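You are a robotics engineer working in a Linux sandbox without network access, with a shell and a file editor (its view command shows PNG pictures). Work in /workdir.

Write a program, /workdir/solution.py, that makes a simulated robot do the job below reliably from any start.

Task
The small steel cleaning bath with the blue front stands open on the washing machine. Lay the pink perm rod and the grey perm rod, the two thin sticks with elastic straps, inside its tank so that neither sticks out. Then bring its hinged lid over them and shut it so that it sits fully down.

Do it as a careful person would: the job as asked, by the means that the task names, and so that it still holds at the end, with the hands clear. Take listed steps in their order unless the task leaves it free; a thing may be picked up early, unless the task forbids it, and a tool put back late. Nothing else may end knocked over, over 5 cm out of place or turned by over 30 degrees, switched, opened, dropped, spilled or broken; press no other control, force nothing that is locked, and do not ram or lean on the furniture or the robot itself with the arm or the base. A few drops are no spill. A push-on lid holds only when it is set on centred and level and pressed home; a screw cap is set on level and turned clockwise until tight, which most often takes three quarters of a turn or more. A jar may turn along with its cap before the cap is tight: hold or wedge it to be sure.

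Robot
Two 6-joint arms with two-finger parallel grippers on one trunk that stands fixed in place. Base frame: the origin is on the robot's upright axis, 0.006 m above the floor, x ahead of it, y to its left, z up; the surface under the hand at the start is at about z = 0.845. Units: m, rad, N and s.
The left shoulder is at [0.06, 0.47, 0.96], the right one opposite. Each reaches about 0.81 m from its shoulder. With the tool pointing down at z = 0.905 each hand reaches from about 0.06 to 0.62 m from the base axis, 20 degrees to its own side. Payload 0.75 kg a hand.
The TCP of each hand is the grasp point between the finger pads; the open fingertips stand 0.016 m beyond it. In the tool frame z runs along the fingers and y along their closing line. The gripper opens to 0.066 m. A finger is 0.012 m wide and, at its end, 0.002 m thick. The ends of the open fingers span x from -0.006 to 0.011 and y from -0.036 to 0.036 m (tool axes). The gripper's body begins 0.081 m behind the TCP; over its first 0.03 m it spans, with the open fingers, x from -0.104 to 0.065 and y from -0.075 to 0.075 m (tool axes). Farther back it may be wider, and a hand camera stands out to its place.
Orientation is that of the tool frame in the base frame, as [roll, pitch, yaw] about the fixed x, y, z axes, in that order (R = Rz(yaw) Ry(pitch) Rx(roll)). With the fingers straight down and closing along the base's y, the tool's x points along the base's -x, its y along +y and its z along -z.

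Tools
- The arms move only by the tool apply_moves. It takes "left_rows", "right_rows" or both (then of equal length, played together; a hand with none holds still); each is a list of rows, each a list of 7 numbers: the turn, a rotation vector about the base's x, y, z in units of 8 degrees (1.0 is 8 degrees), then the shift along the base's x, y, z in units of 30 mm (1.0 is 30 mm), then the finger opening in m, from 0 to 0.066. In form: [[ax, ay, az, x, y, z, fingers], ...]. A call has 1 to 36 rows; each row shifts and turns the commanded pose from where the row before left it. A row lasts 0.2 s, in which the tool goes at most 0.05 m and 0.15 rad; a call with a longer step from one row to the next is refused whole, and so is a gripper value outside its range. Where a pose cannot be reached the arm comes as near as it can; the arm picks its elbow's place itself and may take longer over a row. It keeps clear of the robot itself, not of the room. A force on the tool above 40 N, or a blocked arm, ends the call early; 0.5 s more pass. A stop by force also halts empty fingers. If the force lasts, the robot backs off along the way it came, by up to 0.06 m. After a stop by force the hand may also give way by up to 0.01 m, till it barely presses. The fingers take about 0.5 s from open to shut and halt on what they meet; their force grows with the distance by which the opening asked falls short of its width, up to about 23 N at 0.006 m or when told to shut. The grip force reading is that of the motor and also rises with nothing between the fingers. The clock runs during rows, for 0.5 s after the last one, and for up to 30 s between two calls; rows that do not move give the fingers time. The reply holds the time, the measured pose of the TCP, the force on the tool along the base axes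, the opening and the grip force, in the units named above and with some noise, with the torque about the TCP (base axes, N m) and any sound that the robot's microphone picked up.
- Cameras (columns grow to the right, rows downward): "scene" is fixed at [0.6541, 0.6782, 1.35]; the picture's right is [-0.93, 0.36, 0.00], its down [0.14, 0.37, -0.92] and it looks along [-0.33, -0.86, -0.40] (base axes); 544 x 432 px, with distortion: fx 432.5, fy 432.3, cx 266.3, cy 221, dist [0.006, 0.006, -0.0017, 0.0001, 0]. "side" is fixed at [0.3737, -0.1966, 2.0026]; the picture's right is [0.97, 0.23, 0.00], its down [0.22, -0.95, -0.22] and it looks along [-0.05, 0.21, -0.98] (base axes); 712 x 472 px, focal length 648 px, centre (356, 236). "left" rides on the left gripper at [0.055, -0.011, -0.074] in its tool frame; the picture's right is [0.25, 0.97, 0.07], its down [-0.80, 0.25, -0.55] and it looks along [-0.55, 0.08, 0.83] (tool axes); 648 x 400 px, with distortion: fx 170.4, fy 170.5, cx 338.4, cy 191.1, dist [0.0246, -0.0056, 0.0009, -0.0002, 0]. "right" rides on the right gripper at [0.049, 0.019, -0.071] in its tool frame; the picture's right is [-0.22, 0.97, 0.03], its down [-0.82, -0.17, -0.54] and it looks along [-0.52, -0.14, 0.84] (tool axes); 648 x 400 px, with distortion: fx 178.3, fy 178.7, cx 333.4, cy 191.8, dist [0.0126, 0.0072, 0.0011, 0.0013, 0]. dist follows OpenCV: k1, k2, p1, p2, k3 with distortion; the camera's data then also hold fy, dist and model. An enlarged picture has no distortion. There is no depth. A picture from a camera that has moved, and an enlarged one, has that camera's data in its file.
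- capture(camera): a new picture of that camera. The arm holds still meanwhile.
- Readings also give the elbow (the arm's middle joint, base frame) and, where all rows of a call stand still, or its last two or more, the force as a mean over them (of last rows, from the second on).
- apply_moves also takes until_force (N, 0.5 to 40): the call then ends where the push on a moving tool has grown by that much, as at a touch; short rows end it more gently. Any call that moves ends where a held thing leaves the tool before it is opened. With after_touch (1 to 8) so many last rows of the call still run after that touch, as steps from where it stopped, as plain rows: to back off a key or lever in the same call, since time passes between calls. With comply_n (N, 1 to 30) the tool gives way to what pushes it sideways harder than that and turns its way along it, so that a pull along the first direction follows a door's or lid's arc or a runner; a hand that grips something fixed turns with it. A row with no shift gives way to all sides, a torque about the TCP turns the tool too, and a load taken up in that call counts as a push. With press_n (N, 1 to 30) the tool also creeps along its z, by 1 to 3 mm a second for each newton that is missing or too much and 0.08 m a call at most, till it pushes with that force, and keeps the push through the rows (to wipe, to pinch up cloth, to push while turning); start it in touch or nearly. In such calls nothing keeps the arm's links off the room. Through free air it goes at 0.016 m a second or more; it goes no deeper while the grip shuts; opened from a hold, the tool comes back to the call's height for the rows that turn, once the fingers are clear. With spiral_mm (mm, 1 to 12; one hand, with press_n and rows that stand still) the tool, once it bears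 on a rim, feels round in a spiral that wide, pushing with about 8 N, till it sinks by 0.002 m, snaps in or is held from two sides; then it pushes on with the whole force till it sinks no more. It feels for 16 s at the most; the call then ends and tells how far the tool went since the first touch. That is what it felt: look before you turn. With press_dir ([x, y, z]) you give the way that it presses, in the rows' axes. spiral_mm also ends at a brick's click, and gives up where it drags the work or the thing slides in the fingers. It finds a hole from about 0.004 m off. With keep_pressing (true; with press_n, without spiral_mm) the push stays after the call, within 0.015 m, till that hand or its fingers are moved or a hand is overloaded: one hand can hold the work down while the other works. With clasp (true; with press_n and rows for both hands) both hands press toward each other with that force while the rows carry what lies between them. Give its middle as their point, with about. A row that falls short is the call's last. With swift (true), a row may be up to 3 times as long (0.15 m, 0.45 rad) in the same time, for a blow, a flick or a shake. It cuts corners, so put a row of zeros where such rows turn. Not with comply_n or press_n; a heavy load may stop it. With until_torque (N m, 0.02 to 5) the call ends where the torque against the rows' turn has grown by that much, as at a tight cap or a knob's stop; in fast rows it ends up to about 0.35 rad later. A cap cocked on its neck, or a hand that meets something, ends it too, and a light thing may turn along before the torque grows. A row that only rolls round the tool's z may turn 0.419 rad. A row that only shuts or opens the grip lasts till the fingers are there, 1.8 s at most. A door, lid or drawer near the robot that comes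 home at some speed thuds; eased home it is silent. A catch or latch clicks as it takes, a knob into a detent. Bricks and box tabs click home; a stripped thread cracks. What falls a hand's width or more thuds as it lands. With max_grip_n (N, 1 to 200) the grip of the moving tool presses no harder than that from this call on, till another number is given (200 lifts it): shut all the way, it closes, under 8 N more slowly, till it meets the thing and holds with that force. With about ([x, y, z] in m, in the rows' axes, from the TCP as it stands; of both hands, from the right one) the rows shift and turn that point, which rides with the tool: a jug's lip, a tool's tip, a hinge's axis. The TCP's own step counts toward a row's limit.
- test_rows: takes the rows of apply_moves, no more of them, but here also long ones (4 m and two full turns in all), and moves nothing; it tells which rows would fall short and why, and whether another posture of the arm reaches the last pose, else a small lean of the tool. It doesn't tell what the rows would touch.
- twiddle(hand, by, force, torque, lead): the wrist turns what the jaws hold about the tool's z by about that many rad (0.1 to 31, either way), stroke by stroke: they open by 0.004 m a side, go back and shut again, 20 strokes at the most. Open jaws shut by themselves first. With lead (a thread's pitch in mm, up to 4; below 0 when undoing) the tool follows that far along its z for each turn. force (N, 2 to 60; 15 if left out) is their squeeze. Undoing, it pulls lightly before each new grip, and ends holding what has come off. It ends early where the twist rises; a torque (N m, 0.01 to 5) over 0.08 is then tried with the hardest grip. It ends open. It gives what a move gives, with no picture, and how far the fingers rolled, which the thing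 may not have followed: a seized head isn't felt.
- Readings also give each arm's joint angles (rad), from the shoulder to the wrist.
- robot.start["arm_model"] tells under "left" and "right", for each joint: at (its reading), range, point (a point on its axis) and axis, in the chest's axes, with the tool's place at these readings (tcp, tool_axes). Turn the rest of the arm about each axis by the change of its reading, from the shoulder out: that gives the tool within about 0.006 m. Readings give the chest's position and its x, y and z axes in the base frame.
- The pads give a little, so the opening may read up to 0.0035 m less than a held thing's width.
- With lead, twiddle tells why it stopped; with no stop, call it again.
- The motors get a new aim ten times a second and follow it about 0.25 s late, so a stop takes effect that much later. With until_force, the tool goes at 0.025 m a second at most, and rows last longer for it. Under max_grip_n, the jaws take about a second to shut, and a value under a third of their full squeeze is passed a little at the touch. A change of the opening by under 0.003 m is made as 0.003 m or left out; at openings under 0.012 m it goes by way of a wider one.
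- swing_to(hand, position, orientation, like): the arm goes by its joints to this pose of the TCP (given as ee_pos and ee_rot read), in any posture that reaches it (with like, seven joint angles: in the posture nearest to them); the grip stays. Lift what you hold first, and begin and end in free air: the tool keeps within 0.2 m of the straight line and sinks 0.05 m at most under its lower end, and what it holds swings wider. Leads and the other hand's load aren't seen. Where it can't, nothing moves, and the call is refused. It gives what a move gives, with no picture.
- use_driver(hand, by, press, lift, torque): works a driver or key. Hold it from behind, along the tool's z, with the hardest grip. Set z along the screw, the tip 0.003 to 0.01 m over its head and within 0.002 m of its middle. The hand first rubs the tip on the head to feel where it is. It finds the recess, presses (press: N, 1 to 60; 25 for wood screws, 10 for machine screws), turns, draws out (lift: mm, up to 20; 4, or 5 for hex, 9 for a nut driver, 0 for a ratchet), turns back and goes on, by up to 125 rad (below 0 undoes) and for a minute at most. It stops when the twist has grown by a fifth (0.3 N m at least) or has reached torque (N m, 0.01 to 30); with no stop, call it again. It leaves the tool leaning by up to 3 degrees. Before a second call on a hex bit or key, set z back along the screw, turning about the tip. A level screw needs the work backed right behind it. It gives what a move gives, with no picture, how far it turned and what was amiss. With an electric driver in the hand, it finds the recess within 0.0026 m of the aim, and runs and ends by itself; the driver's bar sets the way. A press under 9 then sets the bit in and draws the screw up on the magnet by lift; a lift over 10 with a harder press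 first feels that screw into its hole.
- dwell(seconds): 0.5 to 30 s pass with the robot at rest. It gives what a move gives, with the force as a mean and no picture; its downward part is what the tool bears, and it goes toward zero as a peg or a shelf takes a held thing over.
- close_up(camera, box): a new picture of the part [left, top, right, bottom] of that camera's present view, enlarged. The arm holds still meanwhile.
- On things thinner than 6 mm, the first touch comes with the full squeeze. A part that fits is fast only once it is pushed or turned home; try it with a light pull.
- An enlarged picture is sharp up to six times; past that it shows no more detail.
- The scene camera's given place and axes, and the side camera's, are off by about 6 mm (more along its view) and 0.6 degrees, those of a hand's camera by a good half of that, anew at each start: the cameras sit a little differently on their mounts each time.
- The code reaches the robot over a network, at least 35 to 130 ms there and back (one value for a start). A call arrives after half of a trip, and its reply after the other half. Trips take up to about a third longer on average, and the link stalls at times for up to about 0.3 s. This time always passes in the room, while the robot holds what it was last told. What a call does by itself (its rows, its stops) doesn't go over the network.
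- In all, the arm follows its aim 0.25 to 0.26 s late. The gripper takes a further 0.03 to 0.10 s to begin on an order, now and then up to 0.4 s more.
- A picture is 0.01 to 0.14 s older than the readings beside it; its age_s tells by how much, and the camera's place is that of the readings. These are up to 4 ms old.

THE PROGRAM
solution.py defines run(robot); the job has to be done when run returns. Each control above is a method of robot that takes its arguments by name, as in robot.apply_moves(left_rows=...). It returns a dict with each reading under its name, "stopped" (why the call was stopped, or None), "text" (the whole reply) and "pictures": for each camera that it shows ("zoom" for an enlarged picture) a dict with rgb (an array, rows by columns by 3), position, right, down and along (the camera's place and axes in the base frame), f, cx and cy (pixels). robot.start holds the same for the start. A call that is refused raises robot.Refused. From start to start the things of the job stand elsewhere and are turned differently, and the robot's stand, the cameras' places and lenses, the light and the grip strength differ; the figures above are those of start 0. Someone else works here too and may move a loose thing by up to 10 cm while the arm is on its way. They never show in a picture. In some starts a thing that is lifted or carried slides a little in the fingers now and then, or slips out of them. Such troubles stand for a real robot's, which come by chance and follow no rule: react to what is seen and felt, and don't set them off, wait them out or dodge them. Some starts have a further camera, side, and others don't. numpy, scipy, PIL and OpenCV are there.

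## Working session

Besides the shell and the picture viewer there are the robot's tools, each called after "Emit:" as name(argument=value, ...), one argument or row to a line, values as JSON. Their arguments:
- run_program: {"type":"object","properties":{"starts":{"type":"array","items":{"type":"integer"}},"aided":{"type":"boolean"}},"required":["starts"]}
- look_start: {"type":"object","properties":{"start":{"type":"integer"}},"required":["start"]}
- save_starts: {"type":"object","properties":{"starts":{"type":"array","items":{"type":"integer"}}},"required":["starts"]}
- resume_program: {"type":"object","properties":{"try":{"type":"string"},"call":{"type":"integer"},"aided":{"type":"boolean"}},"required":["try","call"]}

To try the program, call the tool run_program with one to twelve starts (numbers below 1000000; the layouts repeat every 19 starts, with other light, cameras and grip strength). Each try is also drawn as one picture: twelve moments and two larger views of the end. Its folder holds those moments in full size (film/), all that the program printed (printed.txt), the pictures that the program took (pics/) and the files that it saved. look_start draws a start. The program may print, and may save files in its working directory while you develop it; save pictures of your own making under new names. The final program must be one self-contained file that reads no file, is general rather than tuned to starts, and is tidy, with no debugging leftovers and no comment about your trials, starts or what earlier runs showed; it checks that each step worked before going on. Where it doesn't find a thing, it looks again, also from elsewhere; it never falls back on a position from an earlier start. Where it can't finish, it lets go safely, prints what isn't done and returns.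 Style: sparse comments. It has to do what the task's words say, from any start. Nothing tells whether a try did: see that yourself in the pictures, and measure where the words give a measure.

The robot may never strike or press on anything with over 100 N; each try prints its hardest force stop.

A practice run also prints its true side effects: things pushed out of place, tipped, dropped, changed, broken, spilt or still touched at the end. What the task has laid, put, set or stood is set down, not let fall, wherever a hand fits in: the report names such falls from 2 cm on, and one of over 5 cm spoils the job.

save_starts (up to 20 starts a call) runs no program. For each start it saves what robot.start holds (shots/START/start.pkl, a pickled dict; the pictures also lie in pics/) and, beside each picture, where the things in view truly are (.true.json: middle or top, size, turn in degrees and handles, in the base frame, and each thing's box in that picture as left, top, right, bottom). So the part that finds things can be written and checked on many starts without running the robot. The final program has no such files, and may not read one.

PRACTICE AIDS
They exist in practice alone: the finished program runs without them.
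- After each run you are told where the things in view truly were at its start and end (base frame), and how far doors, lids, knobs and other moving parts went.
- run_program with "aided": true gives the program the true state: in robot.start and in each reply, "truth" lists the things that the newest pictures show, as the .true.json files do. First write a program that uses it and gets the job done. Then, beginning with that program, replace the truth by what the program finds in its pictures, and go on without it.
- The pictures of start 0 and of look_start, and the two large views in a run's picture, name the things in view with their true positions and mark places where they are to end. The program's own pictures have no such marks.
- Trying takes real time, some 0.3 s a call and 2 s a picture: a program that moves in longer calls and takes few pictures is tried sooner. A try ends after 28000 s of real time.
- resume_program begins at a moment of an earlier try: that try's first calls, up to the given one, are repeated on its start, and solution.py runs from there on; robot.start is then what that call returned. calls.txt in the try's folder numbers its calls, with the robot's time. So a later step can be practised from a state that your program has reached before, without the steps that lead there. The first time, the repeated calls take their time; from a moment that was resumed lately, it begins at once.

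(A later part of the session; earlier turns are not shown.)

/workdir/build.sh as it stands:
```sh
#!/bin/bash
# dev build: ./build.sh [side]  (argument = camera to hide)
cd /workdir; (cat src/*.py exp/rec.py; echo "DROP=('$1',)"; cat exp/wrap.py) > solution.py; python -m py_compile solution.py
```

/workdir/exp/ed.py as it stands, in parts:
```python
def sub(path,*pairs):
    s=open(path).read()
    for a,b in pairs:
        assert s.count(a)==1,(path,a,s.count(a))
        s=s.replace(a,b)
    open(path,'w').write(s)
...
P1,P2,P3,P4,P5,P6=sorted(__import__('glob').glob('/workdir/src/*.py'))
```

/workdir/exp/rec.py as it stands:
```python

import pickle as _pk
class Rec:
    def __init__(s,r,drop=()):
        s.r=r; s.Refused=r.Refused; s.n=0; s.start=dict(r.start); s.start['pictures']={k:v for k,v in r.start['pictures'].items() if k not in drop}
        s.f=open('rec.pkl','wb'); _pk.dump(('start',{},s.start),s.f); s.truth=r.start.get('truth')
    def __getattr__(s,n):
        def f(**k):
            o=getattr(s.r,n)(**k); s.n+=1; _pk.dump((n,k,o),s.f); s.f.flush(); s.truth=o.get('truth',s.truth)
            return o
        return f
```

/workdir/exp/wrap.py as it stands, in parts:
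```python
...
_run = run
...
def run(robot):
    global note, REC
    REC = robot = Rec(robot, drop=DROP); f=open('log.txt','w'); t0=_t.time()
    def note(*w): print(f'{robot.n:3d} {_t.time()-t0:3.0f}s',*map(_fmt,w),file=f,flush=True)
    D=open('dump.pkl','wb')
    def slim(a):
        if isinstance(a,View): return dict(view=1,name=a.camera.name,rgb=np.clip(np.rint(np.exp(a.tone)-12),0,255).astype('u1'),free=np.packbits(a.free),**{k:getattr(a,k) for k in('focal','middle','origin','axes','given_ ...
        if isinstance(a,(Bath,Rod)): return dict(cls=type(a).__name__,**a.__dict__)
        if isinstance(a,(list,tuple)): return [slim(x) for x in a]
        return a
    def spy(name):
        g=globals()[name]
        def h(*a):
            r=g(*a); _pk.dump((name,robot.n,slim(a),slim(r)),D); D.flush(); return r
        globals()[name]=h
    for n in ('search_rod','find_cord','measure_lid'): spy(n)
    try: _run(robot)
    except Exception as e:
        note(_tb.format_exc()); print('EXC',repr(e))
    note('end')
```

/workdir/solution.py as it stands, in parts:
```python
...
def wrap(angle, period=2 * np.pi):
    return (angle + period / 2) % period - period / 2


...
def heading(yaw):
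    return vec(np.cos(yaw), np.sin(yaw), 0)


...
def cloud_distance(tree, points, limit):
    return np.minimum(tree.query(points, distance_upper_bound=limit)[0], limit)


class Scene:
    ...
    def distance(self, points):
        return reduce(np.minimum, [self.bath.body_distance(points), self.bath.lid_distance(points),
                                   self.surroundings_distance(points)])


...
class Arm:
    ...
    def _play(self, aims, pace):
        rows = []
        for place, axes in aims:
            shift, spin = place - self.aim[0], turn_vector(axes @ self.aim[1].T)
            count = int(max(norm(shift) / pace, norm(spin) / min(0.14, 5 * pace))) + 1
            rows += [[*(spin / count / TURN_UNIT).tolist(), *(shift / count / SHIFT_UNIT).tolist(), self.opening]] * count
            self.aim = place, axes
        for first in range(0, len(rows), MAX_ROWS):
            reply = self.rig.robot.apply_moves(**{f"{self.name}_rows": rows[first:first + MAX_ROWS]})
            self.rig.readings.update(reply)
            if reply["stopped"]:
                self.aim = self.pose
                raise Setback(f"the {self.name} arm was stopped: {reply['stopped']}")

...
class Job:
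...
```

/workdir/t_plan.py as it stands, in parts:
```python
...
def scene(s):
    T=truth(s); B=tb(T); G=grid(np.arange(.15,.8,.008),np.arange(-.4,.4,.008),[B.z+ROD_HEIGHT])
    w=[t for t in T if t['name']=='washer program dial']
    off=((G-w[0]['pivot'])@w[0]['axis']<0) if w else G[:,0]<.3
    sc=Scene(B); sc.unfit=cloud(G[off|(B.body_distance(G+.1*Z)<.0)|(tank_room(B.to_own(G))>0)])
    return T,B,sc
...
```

Emit:
run_program(
  starts=[775714,318159,923747,446527,859836,921399,812002,660079,36198,579887,966313,310209],
)

```text
start 775714: the program ran to its end; ended at 354 s after 170 calls; force stops 0; side effects: none; picture: runs/013_start775714/film.png
truly, at the start (base frame, m): perm rod middle [0.479, -0.167, 0.854], turned 180.0 degrees; ultrasonic bath middle [0.385, 0.02, 0.908], turned -83.0 degrees; perm rod middle [0.532, 0.329, 0.854], turned -101.0 degrees; ultrasonic bath lid middle [0.454, 0.029, 1.044], turned to 94.4 degrees (shut 0.0, open 100.0); ultrasonic bath timer middle [0.316, -0.039, 0.901], turned to 0.0 degrees (shut 0.0, open 240.0); tumble dryer program dial middle [0.233, -0.541, 0.773], turned to -0.0 degrees (shut 0.0, open 315.0); tumble dryer water tank middle [0.314, -0.357, 0.765], slid to 0.0 (shut 0.0, open 0.2); washer program dial middle [0.247, 0.099, 0.773], turned to -0.0 degrees (shut 0.0, open 315.0)
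truly, at the end (base frame, m): perm rod middle [0.418, -0.017, 0.939], turned -102.0 degrees; ultrasonic bath middle [0.385, 0.02, 0.908], turned -83.0 degrees; perm rod middle [0.386, 0.046, 0.938], turned 42.0 degrees; ultrasonic bath lid middle [0.381, 0.02, 0.973], turned to -0.0 degrees (shut 0.0, open 100.0)
truly, parts that move: ultrasonic bath lid turns from 0 (shut) to 100 (open) degrees: 94.4 at the start, -0 to 94.4 on the way, -0 at the end; ultrasonic bath timer turns from 0 (shut) to 240 (open) degrees: 0 at the start, 0 to 0 on the way, 0 at the end; tumble dryer program dial turns from 0 (shut) to 315 (open) degrees: -0 at the start, -0 to -0 on the way, -0 at the end; tumble dryer water tank slides from 0 (shut) to 200 (open) mm: 0 at the start, 0 to 0 on the way, 0 at the end; washer program dial turns from 0 (shut) to 315 (open) degrees: -0 at the start, -0 to -0 on the way, -0 at the end; washer start button slides from 0 (shut) to 2 (open) mm: -0 at the start, -0 to -0 on the way, -0 at the end; washer power button slides from 0 (shut) to 2 (open) mm: -0 at the start, -0 to -0 on the way, -0 at the end; washer soap drawer slides from 0 (shut) to 200 (open) mm: 0 at the start, 0 to 0 on the way, 0 at the end
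Both rods lie in the tank and the lid is shut.

start 318159: the program ran to its end; ended at 384 s after 173 calls; force stops 0; side effects: none; picture: runs/013_start318159/film.png
truly, at the start (base frame, m): perm rod middle [0.503, -0.12, 0.856], turned -157.0 degrees; ultrasonic bath middle [0.535, 0.034, 0.91], turned -120.0 degrees; perm rod middle [0.412, 0.283, 0.856], turned 151.0 degrees; ultrasonic bath lid middle [0.601, -0.004, 1.046], turned to 100.0 degrees (shut 0.0, open 100.0); ultrasonic bath timer middle [0.444, 0.03, 0.904], turned to 0.0 degrees (shut 0.0, open 240.0); washer program dial middle [0.285, 0.034, 0.775], turned to -0.0 degrees (shut 0.0, open 315.0); ultrasonic bath cord middle [0.58, -0.133, 0.874]; washer soap drawer middle [0.362, 0.221, 0.768], slid to 0.0 (shut 0.0, open 0.2); washer start button middle [0.313, -0.224, 0.759], slid to -0.0 (shut 0.0, open 0.002)
truly, at the end (base frame, m): perm rod middle [0.535, 0.035, 0.941], turned -104.0 degrees; ultrasonic bath middle [0.535, 0.034, 0.91], turned -120.0 degrees; perm rod middle [0.574, 0.046, 0.941], turned 65.0 degrees; ultrasonic bath lid middle [0.532, 0.036, 0.976], turned to -0.0 degrees (shut 0.0, open 100.0)
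truly, parts that move: ultrasonic bath lid turns from 0 (shut) to 100 (open) degrees: 100 at the start, -0 to 100 on the way, -0 at the end; ultrasonic bath timer turns from 0 (shut) to 240 (open) degrees: 0 at the start, 0 to 0 on the way, 0 at the end; washer program dial turns from 0 (shut) to 315 (open) degrees: -0 at the start, -0 to -0 on the way, -0 at the end; washer soap drawer slides from 0 (shut) to 200 (open) mm: 0 at the start, 0 to 0 on the way, 0 at the end; washer start button slides from 0 (shut) to 2 (open) mm: -0 at the start, -0 to -0 on the way, -0 at the end; tumble dryer water tank slides from 0 (shut) to 200 (open) mm: 0 at the start, 0 to 0 on the way, 0 at the end; washer power button slides from 0 (shut) to 2 (open) mm: -0 at the start, -0 to -0 on the way, -0 at the end
Both rods lie in the tank and the lid is shut.

start 923747: the program ran to its end; ended at 334 s after 157 calls; force stops 0; side effects: none; picture: runs/013_start923747/film.png
truly, at the start (base frame, m): perm rod middle [0.395, -0.317, 0.852], turned -180.0 degrees; ultrasonic bath middle [0.355, 0.008, 0.906], turned -91.0 degrees; perm rod middle [0.59, 0.162, 0.852], turned 36.0 degrees; ultrasonic bath lid middle [0.426, 0.006, 1.043], turned to 95.5 degrees (shut 0.0, open 100.0); ultrasonic bath timer middle [0.278, -0.041, 0.9], turned to 0.0 degrees (shut 0.0, open 240.0); ultrasonic bath cord middle [0.514, -0.154, 0.861]; washer program dial middle [0.279, -0.015, 0.772], turned to -0.0 degrees (shut 0.0, open 315.0)
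truly, at the end (base frame, m): perm rod middle [0.354, -0.006, 0.937], turned 5.0 degrees; ultrasonic bath middle [0.355, 0.008, 0.906], turned -91.0 degrees; perm rod middle [0.356, 0.033, 0.937], turned -147.0 degrees; ultrasonic bath lid middle [0.351, 0.008, 0.972], turned to -0.0 degrees (shut 0.0, open 100.0)
truly, parts that move: ultrasonic bath lid turns from 0 (shut) to 100 (open) degrees: 95.5 at the start, -0 to 95.5 on the way, -0 at the end; ultrasonic bath timer turns from 0 (shut) to 240 (open) degrees: 0 at the start, 0 to 0 on the way, 0 at the end; washer program dial turns from 0 (shut) to 315 (open) degrees: -0 at the start, -0 to -0 on the way, -0 at the end; washer soap drawer slides from 0 (shut) to 200 (open) mm: 0 at the start, 0 to 0 on the way, 0 at the end; washer power button slides from 0 (shut) to 2 (open) mm: -0 at the start, -0 to -0 on the way, -0 at the end; tumble dryer water tank slides from 0 (shut) to 200 (open) mm: 0 at the start, 0 to 0 on the way, 0 at the end; tumble dryer program dial turns from 0 (shut) to 315 (open) degrees: -0 at the start, -0 to -0 on the way, -0 at the end; washer start button slides from 0 (shut) to 2 (open) mm: -0 at the start, -0 to -0 on the way, -0 at the end
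Both rods lie in the tank and the lid is shut.

start 446527: the program ran to its end; ended at 369 s after 171 calls; force stops 0; side effects: none; picture: runs/013_start446527/film.png
truly, at the start (base frame, m): perm rod middle [0.565, -0.19, 0.848], turned 120.0 degrees; ultrasonic bath middle [0.518, 0.035, 0.902], turned -119.0 degrees; perm rod middle [0.476, 0.241, 0.848], turned 140.0 degrees; ultrasonic bath lid middle [0.585, -0.002, 1.038], turned to 100.0 degrees (shut 0.0, open 100.0); ultrasonic bath timer middle [0.427, 0.028, 0.896], turned to 0.0 degrees (shut 0.0, open 240.0); tumble dryer water tank middle [0.343, -0.418, 0.76], slid to 0.0 (shut 0.0, open 0.2); tumble dryer program dial middle [0.272, -0.606, 0.768], turned to -0.0 degrees (shut 0.0, open 315.0); washer program dial middle [0.254, 0.034, 0.768], turned to -0.0 degrees (shut 0.0, open 315.0); washer soap drawer middle [0.334, 0.22, 0.761], slid to 0.0 (shut 0.0, open 0.2)
truly, at the end (base frame, m): perm rod middle [0.514, 0.017, 0.933], turned -83.0 degrees; ultrasonic bath middle [0.518, 0.035, 0.902], turned -119.0 degrees; perm rod middle [0.55, 0.044, 0.933], turned 67.0 degrees; ultrasonic bath lid middle [0.514, 0.037, 0.968], turned to -0.0 degrees (shut 0.0, open 100.0)
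truly, parts that move: ultrasonic bath lid turns from 0 (shut) to 100 (open) degrees: 100 at the start, -0 to 100 on the way, -0 at the end; ultrasonic bath timer turns from 0 (shut) to 240 (open) degrees: 0 at the start, 0 to 0 on the way, 0 at the end; tumble dryer water tank slides from 0 (shut) to 200 (open) mm: 0 at the start, 0 to 0 on the way, 0 at the end; tumble dryer program dial turns from 0 (shut) to 315 (open) degrees: -0 at the start, -0 to -0 on the way, -0 at the end; washer program dial turns from 0 (shut) to 315 (open) degrees: -0 at the start, -0 to -0 on the way, -0 at the end; washer soap drawer slides from 0 (shut) to 200 (open) mm: 0 at the start, 0 to 0 on the way, 0 at the end; washer power button slides from 0 (shut) to 2 (open) mm: -0 at the start, -0 to -0 on the way, -0 at the end; washer start button slides from 0 (shut) to 2 (open) mm: -0 at the start, -0 to -0 on the way, -0 at the end
Both rods lie in the tank and the lid is shut.

start 859836: the program ran to its end; ended at 370 s after 169 calls; force stops 0; side effects: none; picture: runs/013_start859836/film.png
truly, at the start (base frame, m): perm rod middle [0.646, 0.201, 0.859], turned -83.0 degrees; ultrasonic bath middle [0.455, 0.004, 0.912], turned 3.0 degrees; perm rod middle [0.645, -0.245, 0.859], turned -31.0 degrees; ultrasonic bath lid middle [0.452, 0.072, 1.049], turned to 93.3 degrees (shut 0.0, open 100.0); ultrasonic bath timer middle [0.508, -0.07, 0.906], turned to 0.0 degrees (shut 0.0, open 240.0); washer power button middle [0.356, -0.137, 0.762], slid to -0.0 (shut 0.0, open 0.002); washer program dial middle [0.362, 0.018, 0.778], turned to -0.0 degrees (shut 0.0, open 315.0); ultrasonic bath cord middle [0.517, 0.141, 0.908]
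truly, at the end (base frame, m): perm rod middle [0.419, 0.01, 0.943], turned -94.0 degrees; ultrasonic bath middle [0.455, 0.004, 0.912], turned 3.0 degrees; perm rod middle [0.503, 0.007, 0.943], turned 74.0 degrees; ultrasonic bath lid middle [0.455, 0.0, 0.978], turned to -0.0 degrees (shut 0.0, open 100.0)
truly, parts that move: ultrasonic bath lid turns from 0 (shut) to 100 (open) degrees: 93.3 at the start, -0 to 93.4 on the way, -0 at the end; ultrasonic bath timer turns from 0 (shut) to 240 (open) degrees: 0 at the start, 0 to 0 on the way, 0 at the end; washer power button slides from 0 (shut) to 2 (open) mm: -0 at the start, -0 to -0 on the way, -0 at the end; washer program dial turns from 0 (shut) to 315 (open) degrees: -0 at the start, -0 to -0 on the way, -0 at the end; washer soap drawer slides from 0 (shut) to 200 (open) mm: 0 at the start, 0 to 0 on the way, 0 at the end; washer start button slides from 0 (shut) to 2 (open) mm: -0 at the start, -0 to -0 on the way, -0 at the end; tumble dryer water tank slides from 0 (shut) to 200 (open) mm: 0 at the start, 0 to 0 on the way, 0 at the end
Both rods lie in the tank and the lid is shut.

start 921399: the program ran to its end; ended at 368 s after 163 calls; force stops 0; side effects: none; picture: runs/013_start921399/film.png
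truly, at the start (base frame, m): perm rod middle [0.598, 0.172, 0.865], turned -78.0 degrees; ultrasonic bath middle [0.457, 0.016, 0.919], turned 8.0 degrees; perm rod middle [0.394, -0.156, 0.865], turned 95.0 degrees; ultrasonic bath lid middle [0.447, 0.089, 1.055], turned to 96.9 degrees (shut 0.0, open 100.0); tumble dryer program dial middle [0.208, -0.545, 0.784], turned to -0.0 degrees (shut 0.0, open 315.0); tumble dryer water tank middle [0.312, -0.373, 0.776], slid to 0.0 (shut 0.0, open 0.2)
truly, at the end (base frame, m): perm rod middle [0.466, 0.01, 0.95], turned -52.0 degrees; ultrasonic bath middle [0.457, 0.016, 0.919], turned 8.0 degrees; perm rod middle [0.44, 0.055, 0.949], turned 9.0 degrees; ultrasonic bath lid middle [0.458, 0.012, 0.984], turned to -0.0 degrees (shut 0.0, open 100.0)
truly, parts that move: ultrasonic bath lid turns from 0 (shut) to 100 (open) degrees: 96.9 at the start, -0 to 96.9 on the way, -0 at the end; tumble dryer program dial turns from 0 (shut) to 315 (open) degrees: -0 at the start, -0 to -0 on the way, -0 at the end; tumble dryer water tank slides from 0 (shut) to 200 (open) mm: 0 at the start, 0 to 0 on the way, 0 at the end; ultrasonic bath timer turns from 0 (shut) to 240 (open) degrees: 0 at the start, 0 to 0 on the way, 0 at the end; washer program dial turns from 0 (shut) to 315 (open) degrees: -0 at the start, -0 to -0 on the way, -0 at the end; washer start button slides from 0 (shut) to 2 (open) mm: -0 at the start, -0 to -0 on the way, -0 at the end; washer power button slides from 0 (shut) to 2 (open) mm: -0 at the start, -0 to -0 on the way, -0 at the end; washer soap drawer slides from 0 (shut) to 200 (open) mm: 0 at the start, 0 to 0 on the way, 0 at the end
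Both rods lie in the tank and the lid is shut.

start 812002: the program ran to its end; ended at 362 s after 167 calls; force stops 0; side effects: none; picture: runs/013_start812002/film.png
truly, at the start (base frame, m): perm rod middle [0.522, 0.178, 0.859], turned -100.0 degrees; ultrasonic bath middle [0.367, 0.087, 0.912], turned 14.0 degrees; perm rod middle [0.368, -0.129, 0.859], turned -1.0 degrees; ultrasonic bath lid middle [0.35, 0.159, 1.049], turned to 97.4 degrees (shut 0.0, open 100.0); ultrasonic bath cord middle [0.41, 0.216, 0.892]; ultrasonic bath timer middle [0.434, 0.025, 0.906], turned to 0.0 degrees (shut 0.0, open 240.0); ultrasonic bath plug middle [0.479, 0.18, 0.87], turned -93.0 degrees; tumble dryer water tank middle [0.321, -0.417, 0.77], slid to 0.0 (shut 0.0, open 0.2); tumble dryer program dial middle [0.245, -0.603, 0.778], turned to -0.0 degrees (shut 0.0, open 315.0); washer program dial middle [0.244, 0.037, 0.778], turned to -0.0 degrees (shut 0.0, open 315.0); washer soap drawer middle [0.329, 0.221, 0.771], slid to 0.0 (shut 0.0, open 0.2)
truly, at the end (base frame, m): perm rod middle [0.364, 0.088, 0.943], turned -40.0 degrees; ultrasonic bath middle [0.367, 0.087, 0.912], turned 14.0 degrees; perm rod middle [0.415, 0.1, 0.943], turned -94.0 degrees; ultrasonic bath lid middle [0.368, 0.084, 0.978], turned to -0.0 degrees (shut 0.0, open 100.0)
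truly, parts that move: ultrasonic bath lid turns from 0 (shut) to 100 (open) degrees: 97.4 at the start, -0 to 97.4 on the way, -0 at the end; ultrasonic bath timer turns from 0 (shut) to 240 (open) degrees: 0 at the start, 0 to 0 on the way, 0 at the end; tumble dryer water tank slides from 0 (shut) to 200 (open) mm: 0 at the start, 0 to 0 on the way, 0 at the end; tumble dryer program dial turns from 0 (shut) to 315 (open) degrees: -0 at the start, -0 to -0 on the way, -0 at the end; washer program dial turns from 0 (shut) to 315 (open) degrees: -0 at the start, -0 to -0 on the way, -0 at the end; washer soap drawer slides from 0 (shut) to 200 (open) mm: 0 at the start, 0 to 0 on the way, 0 at the end; washer power button slides from 0 (shut) to 2 (open) mm: -0 at the start, -0 to -0 on the way, -0 at the end; washer start button slides from 0 (shut) to 2 (open) mm: -0 at the start, -0 to -0 on the way, -0 at the end
Both rods lie in the tank and the lid is shut.

start 660079: the program ran to its end; ended at 337 s after 162 calls; force stops 0; side effects: none; picture: runs/013_start660079/film.png
truly, at the start (base frame, m): perm rod middle [0.536, 0.158, 0.852], turned 132.0 degrees; ultrasonic bath middle [0.374, 0.015, 0.906], turned 73.0 degrees; perm rod middle [0.577, -0.134, 0.852], turned -84.0 degrees; ultrasonic bath lid middle [0.303, 0.036, 1.042], turned to 97.7 degrees (shut 0.0, open 100.0); ultrasonic bath cord middle [0.276, 0.156, 0.863]; ultrasonic bath plug middle [0.371, 0.147, 0.864], turned -96.0 degrees; ultrasonic bath timer middle [0.461, 0.041, 0.899], turned to 0.0 degrees (shut 0.0, open 240.0); washer program dial middle [0.288, 0.079, 0.771], turned to -0.0 degrees (shut 0.0, open 315.0); washer power button middle [0.282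, -0.076, 0.755], slid to -0.0 (shut 0.0, open 0.002)
truly, at the end (base frame, m): perm rod middle [0.377, 0.014, 0.936], turned 16.0 degrees; ultrasonic bath middle [0.374, 0.015, 0.906], turned 73.0 degrees; perm rod middle [0.39, 0.063, 0.936], turned -37.0 degrees; ultrasonic bath lid middle [0.378, 0.014, 0.971], turned to -0.0 degrees (shut 0.0, open 100.0)
truly, parts that move: ultrasonic bath lid turns from 0 (shut) to 100 (open) degrees: 97.7 at the start, -0 to 97.7 on the way, -0 at the end; ultrasonic bath timer turns from 0 (shut) to 240 (open) degrees: 0 at the start, 0 to 0 on the way, 0 at the end; washer program dial turns from 0 (shut) to 315 (open) degrees: -0 at the start, -0 to -0 on the way, -0 at the end; washer power button slides from 0 (shut) to 2 (open) mm: -0 at the start, -0 to -0 on the way, -0 at the end; washer soap drawer slides from 0 (shut) to 200 (open) mm: 0 at the start, 0 to 0 on the way, 0 at the end; tumble dryer water tank slides from 0 (shut) to 200 (open) mm: 0 at the start, 0 to 0 on the way, 0 at the end
Both rods lie in the tank and the lid is shut.

start 36198: the program ran to its end; ended at 454 s after 210 calls; force stops 0; side effects: none; picture: runs/013_start36198/film.png
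truly, at the start (base frame, m): perm rod middle [0.433, 0.162, 0.86], turned 170.0 degrees; ultrasonic bath middle [0.517, 0.036, 0.914], turned 14.0 degrees; perm rod middle [0.567, -0.264, 0.86], turned 42.0 degrees; ultrasonic bath lid middle [0.5, 0.101, 1.051], turned to 92.5 degrees (shut 0.0, open 100.0); tumble dryer water tank middle [0.398, -0.499, 0.771], slid to 0.0 (shut 0.0, open 0.2); ultrasonic bath cord middle [0.561, 0.169, 0.888]; washer soap drawer middle [0.365, 0.138, 0.772], slid to 0.0 (shut 0.0, open 0.2); washer start button middle [0.325, -0.309, 0.763], slid to -0.0 (shut 0.0, open 0.002); tumble dryer program dial middle [0.334, -0.689, 0.779], turned to -0.0 degrees (shut 0.0, open 315.0); ultrasonic bath timer middle [0.585, -0.025, 0.908], turned to 0.0 degrees (shut 0.0, open 240.0); washer program dial middle [0.291, -0.051, 0.779], turned to -0.0 degrees (shut 0.0, open 315.0)
truly, at the end (base frame, m): perm rod middle [0.522, 0.041, 0.945], turned 177.0 degrees; ultrasonic bath middle [0.517, 0.035, 0.914], turned 15.0 degrees; perm rod middle [0.487, 0.07, 0.945], turned 16.0 degrees; ultrasonic bath lid middle [0.518, 0.032, 0.979], turned to -0.0 degrees (shut 0.0, open 100.0)
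truly, parts that move: ultrasonic bath lid turns from 0 (shut) to 100 (open) degrees: 92.5 at the start, -0 to 92.5 on the way, -0 at the end; tumble dryer water tank slides from 0 (shut) to 200 (open) mm: 0 at the start, 0 to 0 on the way, 0 at the end; washer soap drawer slides from 0 (shut) to 200 (open) mm: 0 at the start, 0 to 0 on the way, 0 at the end; washer start button slides from 0 (shut) to 2 (open) mm: -0 at the start, -0 to -0 on the way, -0 at the end; tumble dryer program dial turns from 0 (shut) to 315 (open) degrees: -0 at the start, -0 to -0 on the way, -0 at the end; ultrasonic bath timer turns from 0 (shut) to 240 (open) degrees: 0 at the start, 0 to 0 on the way, 0 at the end; washer program dial turns from 0 (shut) to 315 (open) degrees: -0 at the start, -0 to -0 on the way, -0 at the end; washer power button slides from 0 (shut) to 2 (open) mm: -0 at the start, -0 to -0 on the way, -0 at the end
Both rods lie in the tank and the lid is shut.

start 579887: the program ran to its end; ended at 343 s after 167 calls; force stops 0; side effects: none; picture: runs/013_start579887/film.png
truly, at the start (base frame, m): perm rod middle [0.369, -0.193, 0.855], turned -125.0 degrees; ultrasonic bath middle [0.488, 0.043, 0.909], turned -99.0 degrees; perm rod middle [0.32, 0.171, 0.855], turned 9.0 degrees; ultrasonic bath lid middle [0.556, 0.032, 1.046], turned to 93.0 degrees (shut 0.0, open 100.0); ultrasonic bath timer middle [0.406, 0.005, 0.903], turned to 0.0 degrees (shut 0.0, open 240.0); tumble dryer water tank middle [0.344, -0.44, 0.766], slid to 0.0 (shut 0.0, open 0.2); tumble dryer program dial middle [0.264, -0.625, 0.774], turned to -0.0 degrees (shut 0.0, open 315.0); washer program dial middle [0.274, 0.015, 0.774], turned to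 -0.0 degrees (shut 0.0, open 315.0); washer soap drawer middle [0.363, 0.197, 0.767], slid to 0.0 (shut 0.0, open 0.2)
truly, at the end (base frame, m): perm rod middle [0.489, 0.035, 0.94], turned 10.0 degrees; ultrasonic bath middle [0.488, 0.043, 0.909], turned -99.0 degrees; perm rod middle [0.485, -0.004, 0.94], turned -24.0 degrees; ultrasonic bath lid middle [0.485, 0.043, 0.974], turned to -0.0 degrees (shut 0.0, open 100.0)
truly, parts that move: ultrasonic bath lid turns from 0 (shut) to 100 (open) degrees: 93 at the start, -0 to 93 on the way, -0 at the end; ultrasonic bath timer turns from 0 (shut) to 240 (open) degrees: 0 at the start, 0 to 0 on the way, 0 at the end; tumble dryer water tank slides from 0 (shut) to 200 (open) mm: 0 at the start, 0 to 0 on the way, 0 at the end; tumble dryer program dial turns from 0 (shut) to 315 (open) degrees: -0 at the start, -0 to -0 on the way, -0 at the end; washer program dial turns from 0 (shut) to 315 (open) degrees: -0 at the start, -0 to -0 on the way, -0 at the end; washer soap drawer slides from 0 (shut) to 200 (open) mm: 0 at the start, 0 to 0 on the way, 0 at the end; washer power button slides from 0 (shut) to 2 (open) mm: -0 at the start, -0 to -0 on the way, -0 at the end; washer start button slides from 0 (shut) to 2 (open) mm: -0 at the start, -0 to -0 on the way, -0 at the end
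Both rods lie in the tank and the lid is shut.

start 966313: the program ran to its end; ended at 445 s after 210 calls; force stops 0; side effects: none; picture: runs/013_start966313/film.png
truly, at the start (base frame, m): perm rod middle [0.366, 0.275, 0.853], turned 167.0 degrees; ultrasonic bath middle [0.51, -0.07, 0.906], turned -139.0 degrees; perm rod middle [0.429, -0.234, 0.853], turned 23.0 degrees; ultrasonic bath lid middle [0.561, -0.128, 1.042], turned to 100.0 degrees (shut 0.0, open 100.0); ultrasonic bath timer middle [0.423, -0.046, 0.9], turned to 0.0 degrees (shut 0.0, open 240.0); washer power button middle [0.322, -0.147, 0.756], slid to -0.0 (shut 0.0, open 0.002); washer program dial middle [0.305, 0.008, 0.772], turned to -0.0 degrees (shut 0.0, open 315.0)
truly, at the end (base frame, m): perm rod middle [0.48, -0.085, 0.937], turned -70.0 degrees; ultrasonic bath middle [0.51, -0.07, 0.906], turned -139.0 degrees; perm rod middle [0.535, -0.055, 0.937], turned 91.0 degrees; ultrasonic bath lid middle [0.508, -0.067, 0.972], turned to -0.0 degrees (shut 0.0, open 100.0)
truly, parts that move: ultrasonic bath lid turns from 0 (shut) to 100 (open) degrees: 100 at the start, -0 to 100 on the way, -0 at the end; ultrasonic bath timer turns from 0 (shut) to 240 (open) degrees: 0 at the start, 0 to 0 on the way, 0 at the end; washer power button slides from 0 (shut) to 2 (open) mm: -0 at the start, -0 to -0 on the way, -0 at the end; washer program dial turns from 0 (shut) to 315 (open) degrees: -0 at the start, -0 to -0 on the way, -0 at the end; washer soap drawer slides from 0 (shut) to 200 (open) mm: 0 at the start, 0 to 0 on the way, 0 at the end; washer door turns from 0 (shut) to 130 (open) degrees: 0 at the start, 0 to 0 on the way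, 0 at the end; tumble dryer water tank slides from 0 (shut) to 200 (open) mm: 0 at the start, 0 to 0 on the way, 0 at the end; washer start button slides from 0 (shut) to 2 (open) mm: -0 at the start, -0 to -0 on the way, -0 at the end
Both rods lie in the tank and the lid is shut.

start 310209: the program ran to its end; ended at 481 s after 219 calls; force stops 0; side effects: none; picture: runs/013_start310209/film.png
truly, at the start (base frame, m): perm rod middle [0.4, 0.298, 0.851], turned -107.0 degrees; ultrasonic bath middle [0.426, 0.113, 0.905], turned 97.0 degrees; perm rod middle [0.412, -0.138, 0.851], turned -88.0 degrees; ultrasonic bath lid middle [0.35, 0.105, 1.041], turned to 100.0 degrees (shut 0.0, open 100.0); ultrasonic bath cord middle [0.289, 0.205, 0.855]; ultrasonic bath plug middle [0.385, 0.228, 0.863], turned -85.0 degrees; ultrasonic bath timer middle [0.496, 0.172, 0.899], turned to 0.0 degrees (shut 0.0, open 240.0); tumble dryer program dial middle [0.317, -0.595, 0.77], turned to -0.0 degrees (shut 0.0, open 315.0); tumble dryer water tank middle [0.382, -0.405, 0.762], slid to 0.0 (shut 0.0, open 0.2); washer soap drawer middle [0.349, 0.232, 0.763], slid to 0.0 (shut 0.0, open 0.2); washer program dial middle [0.276, 0.044, 0.77], turned to -0.0 degrees (shut 0.0, open 315.0)
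truly, at the end (base frame, m): perm rod middle [0.426, 0.124, 0.935], turned -156.0 degrees; ultrasonic bath middle [0.426, 0.113, 0.905], turned 97.0 degrees; perm rod middle [0.429, 0.095, 0.936], turned -152.0 degrees; ultrasonic bath lid middle [0.43, 0.114, 0.97], turned to -0.0 degrees (shut 0.0, open 100.0)
truly, parts that move: ultrasonic bath lid turns from 0 (shut) to 100 (open) degrees: 100 at the start, -0 to 100 on the way, -0 at the end; ultrasonic bath timer turns from 0 (shut) to 240 (open) degrees: 0 at the start, 0 to 0 on the way, 0 at the end; tumble dryer program dial turns from 0 (shut) to 315 (open) degrees: -0 at the start, -0 to -0 on the way, -0 at the end; tumble dryer water tank slides from 0 (shut) to 200 (open) mm: 0 at the start, 0 to 0 on the way, 0 at the end; washer soap drawer slides from 0 (shut) to 200 (open) mm: 0 at the start, 0 to 0 on the way, 0 at the end; washer program dial turns from 0 (shut) to 315 (open) degrees: -0 at the start, -0 to -0 on the way, -0 at the end; washer power button slides from 0 (shut) to 2 (open) mm: -0 at the start, -0 to -0 on the way, -0 at the end; washer start button slides from 0 (shut) to 2 (open) mm: -0 at the start, -0 to -0 on the way, -0 at the end
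Both rods lie in the tank and the lid is shut.
```

```bash
cd /workdir && cat exp/brief.py && python exp/brief.py 013
```

```text
import sys,glob,re
import numpy as np
num=lambda s:[float(x) for x in re.findall(r'-?\d+\.?\d*(?:e-?\d+)?',s)]
for d in sorted(glob.glob(f'/workdir/runs/{sys.argv[1]}*')):
    o=d.split('start')[1]+':'
    for l in open(d+'/log.txt'):
        m=re.match(r' *(\d+) +\d+s (.*)',l)
        if not m: continue
        n,t=m.groups(); v=num(t)
        if t.startswith('register') and v[0]<.62: o+=f' reg@{n}={v[0]:.2f}x{v[1]:.1f}'
        if t.startswith('rod'): o+=f'\n    {t[5:9]}@{n} m{v[-1]:.2f}'
        if t.startswith('hover'): o+=f' hov{np.linalg.norm(v[-3:]):.0f}'
        if t.startswith('touch'): o+=f' touch{v[0]*1e3:.0f}'
        if t.startswith('slide'): o+=f' slide{np.linalg.norm(v)*1e3:.0f}'
        if t.startswith('drop'): o+=f' drop{v[0]*1e3:.0f}'
        if t.startswith('in tank'): o+=f' T{t[9]}@{n}={v[5]:.2f}'
        if t.startswith('lid left'): o+=f' press{v[0]*1e3:.0f}'
        if t.startswith('follow'): o+=f' lid{v[-1]:.1f}'
        if t.startswith('track'): o+=f' track@{n}'
        if t.startswith('in hand'): o+=f' [{t[8:]}]'
        if t.startswith(('SETBACK','FAULT','Trace')): o+=f' !!{n} {t[:60]}'
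    print(o)
310209:
    pink@23 m0.82 hov8 touch-5 slide10 drop-0 Tp@69=0.76
    grey@78 m0.75 hov6 touch-1 drop3
    grey@122 m0.75 hov5 touch-2 track@146 drop-1 Tg@165=0.66 Tp@166=0.73 lid51.3 press-8 lid0.0
318159:
    pink@23 m0.88 hov8 hov1 touch6 slide10 drop0 Tp@70=0.86
    grey@79 m0.77 hov2 touch0 drop-0 Tg@120=0.50 Tp@121=0.54 lid44.0 press6 lid0.2
36198:
    pink@17 m0.89 hov4 touch4 drop4
    pink@67 m0.91 hov9 hov1 touch-3 drop1 Tp@110=0.78
    grey@116 m0.78 hov5 touch0 drop-2 Tg@156=0.57 Tp@157=0.79 lid42.9 press5 lid0.0
446527: reg@16=0.57x1.4
    pink@23 m0.78 hov5 touch-2 slide41 drop0 Tp@68=0.71 reg@73=0.56x1.8
    grey@74 m0.84 hov1 touch-1 drop-0 Tg@116=0.52 Tp@117=0.72 lid45.4 press-3 lid0.0
579887: reg@18=0.59x1.9
    pink@19 m0.83 hov5 touch-3 drop-4 Tp@64=0.68
    grey@70 m0.76 hov7 hov0 touch-2 drop1 Tg@114=0.60 Tp@115=0.51 lid43.8 press1 lid0.2
660079:
    pink@17 m0.87 hov13 hov2 touch-3 drop1 Tp@59=0.88
    grey@65 m0.75 hov11 hov2 touch-5 drop-0 Tg@109=0.61 Tp@110=0.57 lid43.6 press1 lid0.5
775714:
    pink@25 m0.93 hov3 touch-1 slide45 drop-1 Tp@69=0.84
    grey@78 m0.75 hov4 touch3 reg@100=0.62x1.6 drop-1 Tg@120=0.56 Tp@121=0.50 lid41.7 press3 track@168 lid0.0
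812002:
    pink@23 m0.89 hov9 hov5 touch1 track@46 drop-0 Tp@64=0.83 reg@69=0.54x1.0
    grey@70 m0.88 hov11 hov2 touch-5 drop1 Tg@114=0.47 Tp@115=0.61 lid42.9 press-1 lid0.0
859836:
    pink@19 m0.86 hov10 hov1 touch1 drop-2 Tp@60=0.89
    grey@69 m0.72 hov14 hov8 touch6 drop-2 Tg@112=0.52 Tp@113=0.41 Tp@113=0.35 Tp@115=0.68 lid48.4 press-2 lid0.0
921399:
    pink@19 m0.89 hov1 touch-1 drop-0 Tp@60=0.87
    grey@69 m0.70 hov5 touch4 drop-0 Tg@111=0.56 Tp@112=0.81 lid47.9 press0 lid0.0
923747: reg@18=0.61x0.8
    pink@19 m0.90 hov3 touch7 drop-0 Tp@58=0.76
    grey@64 m0.77 hov3 touch3 drop-3 Tg@104=0.59 Tp@105=0.66 lid41.6 press-1 lid0.0
966313: reg@18=0.56x1.1
    pink@25 m0.88 hov5 touch-4 drop-1 reg@68=0.62x2.6
    pink@69 m0.85 hov13 hov3 touch4 drop-2 Tp@113=0.81 reg@118=0.57x1.8
    grey@119 m0.74 hov6 touch6 drop0 Tg@158=0.56 Tp@159=0.22 Tp@159=0.50 track@178 lid40.2 press4 lid0.3
```

View /workdir/runs/013_start36198/film.png

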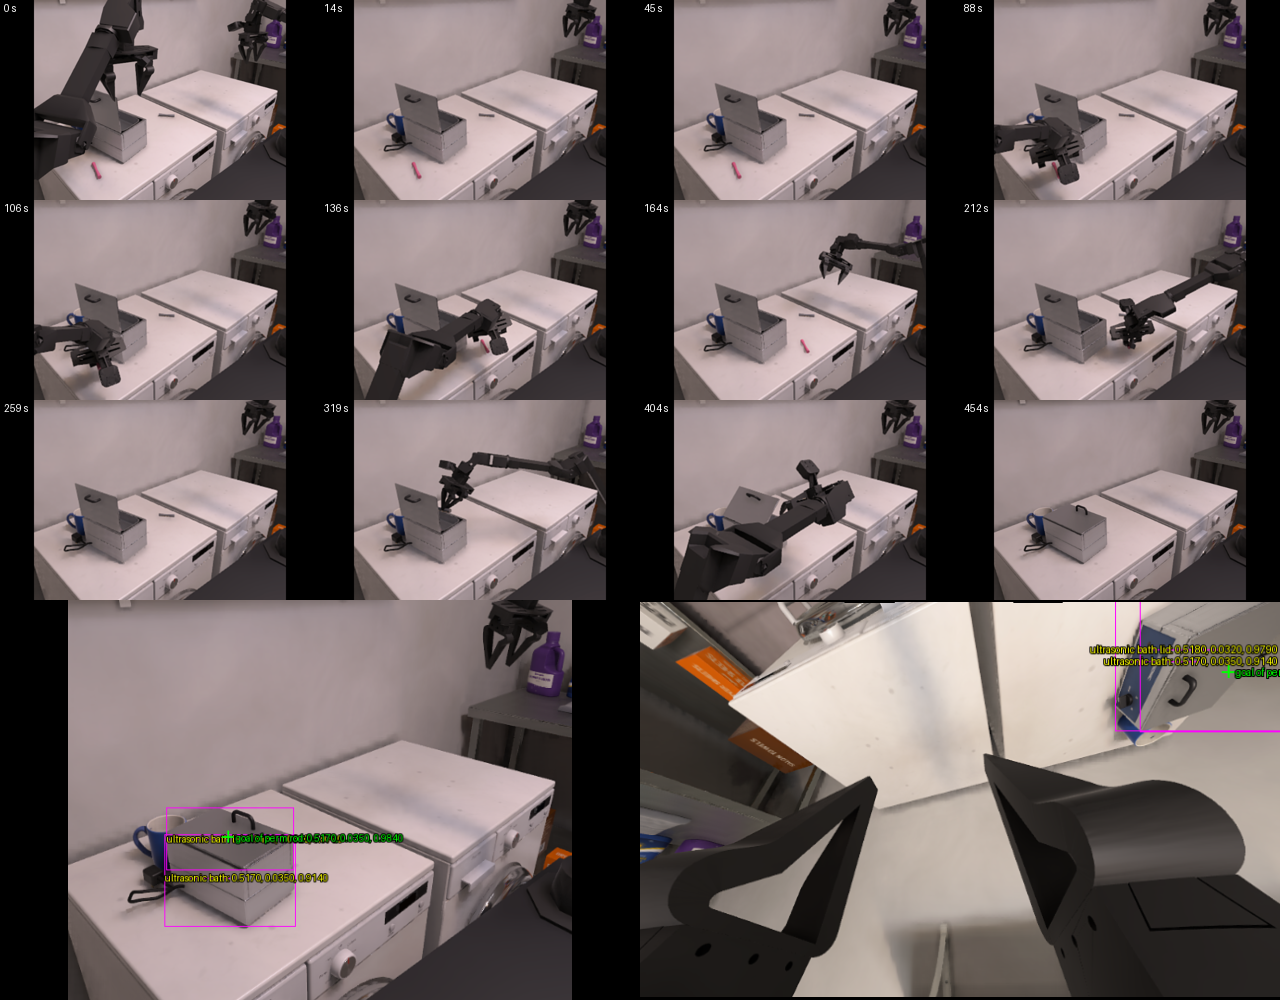

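```bash
cd /workdir && cat exp/ed.py && python - <<'E'
exec(open('/workdir/exp/ed.py').read())
sub(P5,('''                self.aim = self.pose
                raise Setback''','''                self.aim, self.leads = self.pose, self.leads[:1]
                raise Setback'''))
E
cat > exp/fault.py <<'E'

def _faults(robot):
    rng=np.random.default_rng(int(abs(robot.start['left_ee_pos'][0]*1e4+robot.start['pictures']['left']['f']*100)))
    done=set()
    if 'rod' in FAULTS:
        ct,pu=Job.choose_transfer,Job.pick_up; st={}
        def choose(self,rod):
            if 'rod'+rod.colour not in done:
                done.add('rod'+rod.colour)
                for _ in range(50):
                    d=rng.uniform(.015,.1)*heading(rng.uniform(0,6.28)); fake=replace(rod,middle=rod.middle+d,yaw=rod.yaw+rng.normal()*.2)
                    if self.scene.distance(fake.points).min()>.06 and cloud_distance(self.scene.cord,fake.points,1).min()>.02: break
                note('FAULT rod',d); rod=st['rod']=fake
            return ct(self,rod)
        def pick(self,rod,*a): return pu(self,st.pop('rod',rod),*a)
        Job.choose_transfer,Job.pick_up=choose,pick
    if 'slip' in FAULTS:
        ld=Job.lay_down; st2={'n':0,'which':int(rng.integers(2))}
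        def lay(self,plan):
            if st2['n']==st2['which']: st2['armed']=True
            st2['n']+=1
            return ld(self,plan)
        Job.lay_down=lay
        am=robot.apply_moves
        def apply_moves(**k):
            (key,rows),=k.items()
            if st2.pop('armed',False):
                n=int(rng.integers(1,len(rows)))
                am(**{key:rows[:n]}); o=am(**{key:[[0]*6+[.025]]*2+[[0]*7]*2})
                note('FAULT slip',n,len(rows),np.array(o[key[:-5]+'_ee_pos']))
                return {**o,'stopped':'the thing left the tool'}
            return am(**k)
        robot.apply_moves=apply_moves
    if 'bath' in FAULTS:
        def shift(self,tag):
            if tag in done: return
            done.add(tag); d=rng.uniform(.015,.07)*heading(rng.uniform(0,6.28)); b=self.bath
            self.scene.bath=replace(b,x=b.x+d[0],y=b.y+d[1],yaw=b.yaw+rng.normal()*.12); note('FAULT bath',tag,d,self.bath)
        ct2,pl=Job.choose_transfer,Job.push_lid; col=rng.choice(['pink','grey'])
        def choose2(self,rod):
            if rod.colour==col: shift(self,'plan')
            return ct2(self,rod)
        def push(self): shift(self,'lid'); return pl(self)
        Job.choose_transfer,Job.push_lid=choose2,push
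E
python - <<'E'
p='/workdir/exp/wrap.py'; s=open(p).read()
s=s.replace("    try: _run(robot)","    _faults(robot)\n    try: _run(robot)")
open(p,'w').write(s)
open('/workdir/build.sh','w').write('''#!/bin/bash
# dev build: ./build.sh [side] ["rod slip bath"]  (camera to hide, faults to fake)
cd /workdir; (cat src/*.py exp/rec.py exp/fault.py; echo "DROP=('$1',); FAULTS='$2'"; cat exp/wrap.py) > solution.py; python -m py_compile solution.py
''')
E
./build.sh "" "rod slip" && python - <<'E'
import random
random.seed(6)
print([19*random.randint(5,52000)+L for L in [1,4,5,8,10,13,18,0]])
E
```

```text
def sub(path,*pairs):
    s=open(path).read()
    for a,b in pairs:
        assert s.count(a)==1,(path,a,s.count(a))
        s=s.replace(a,b)
    open(path,'w').write(s)
def between(path,a,b):
    s=open(path).read(); i=s.index(a); return s[i:s.index(b,i)] if b else s[i:]
P1,P2,P3,P4,P5,P6=sorted(__import__('glob').glob('/workdir/src/*.py'))
[987944, 714594, 100420, 604056, 949193, 325863, 45960, 646]
```

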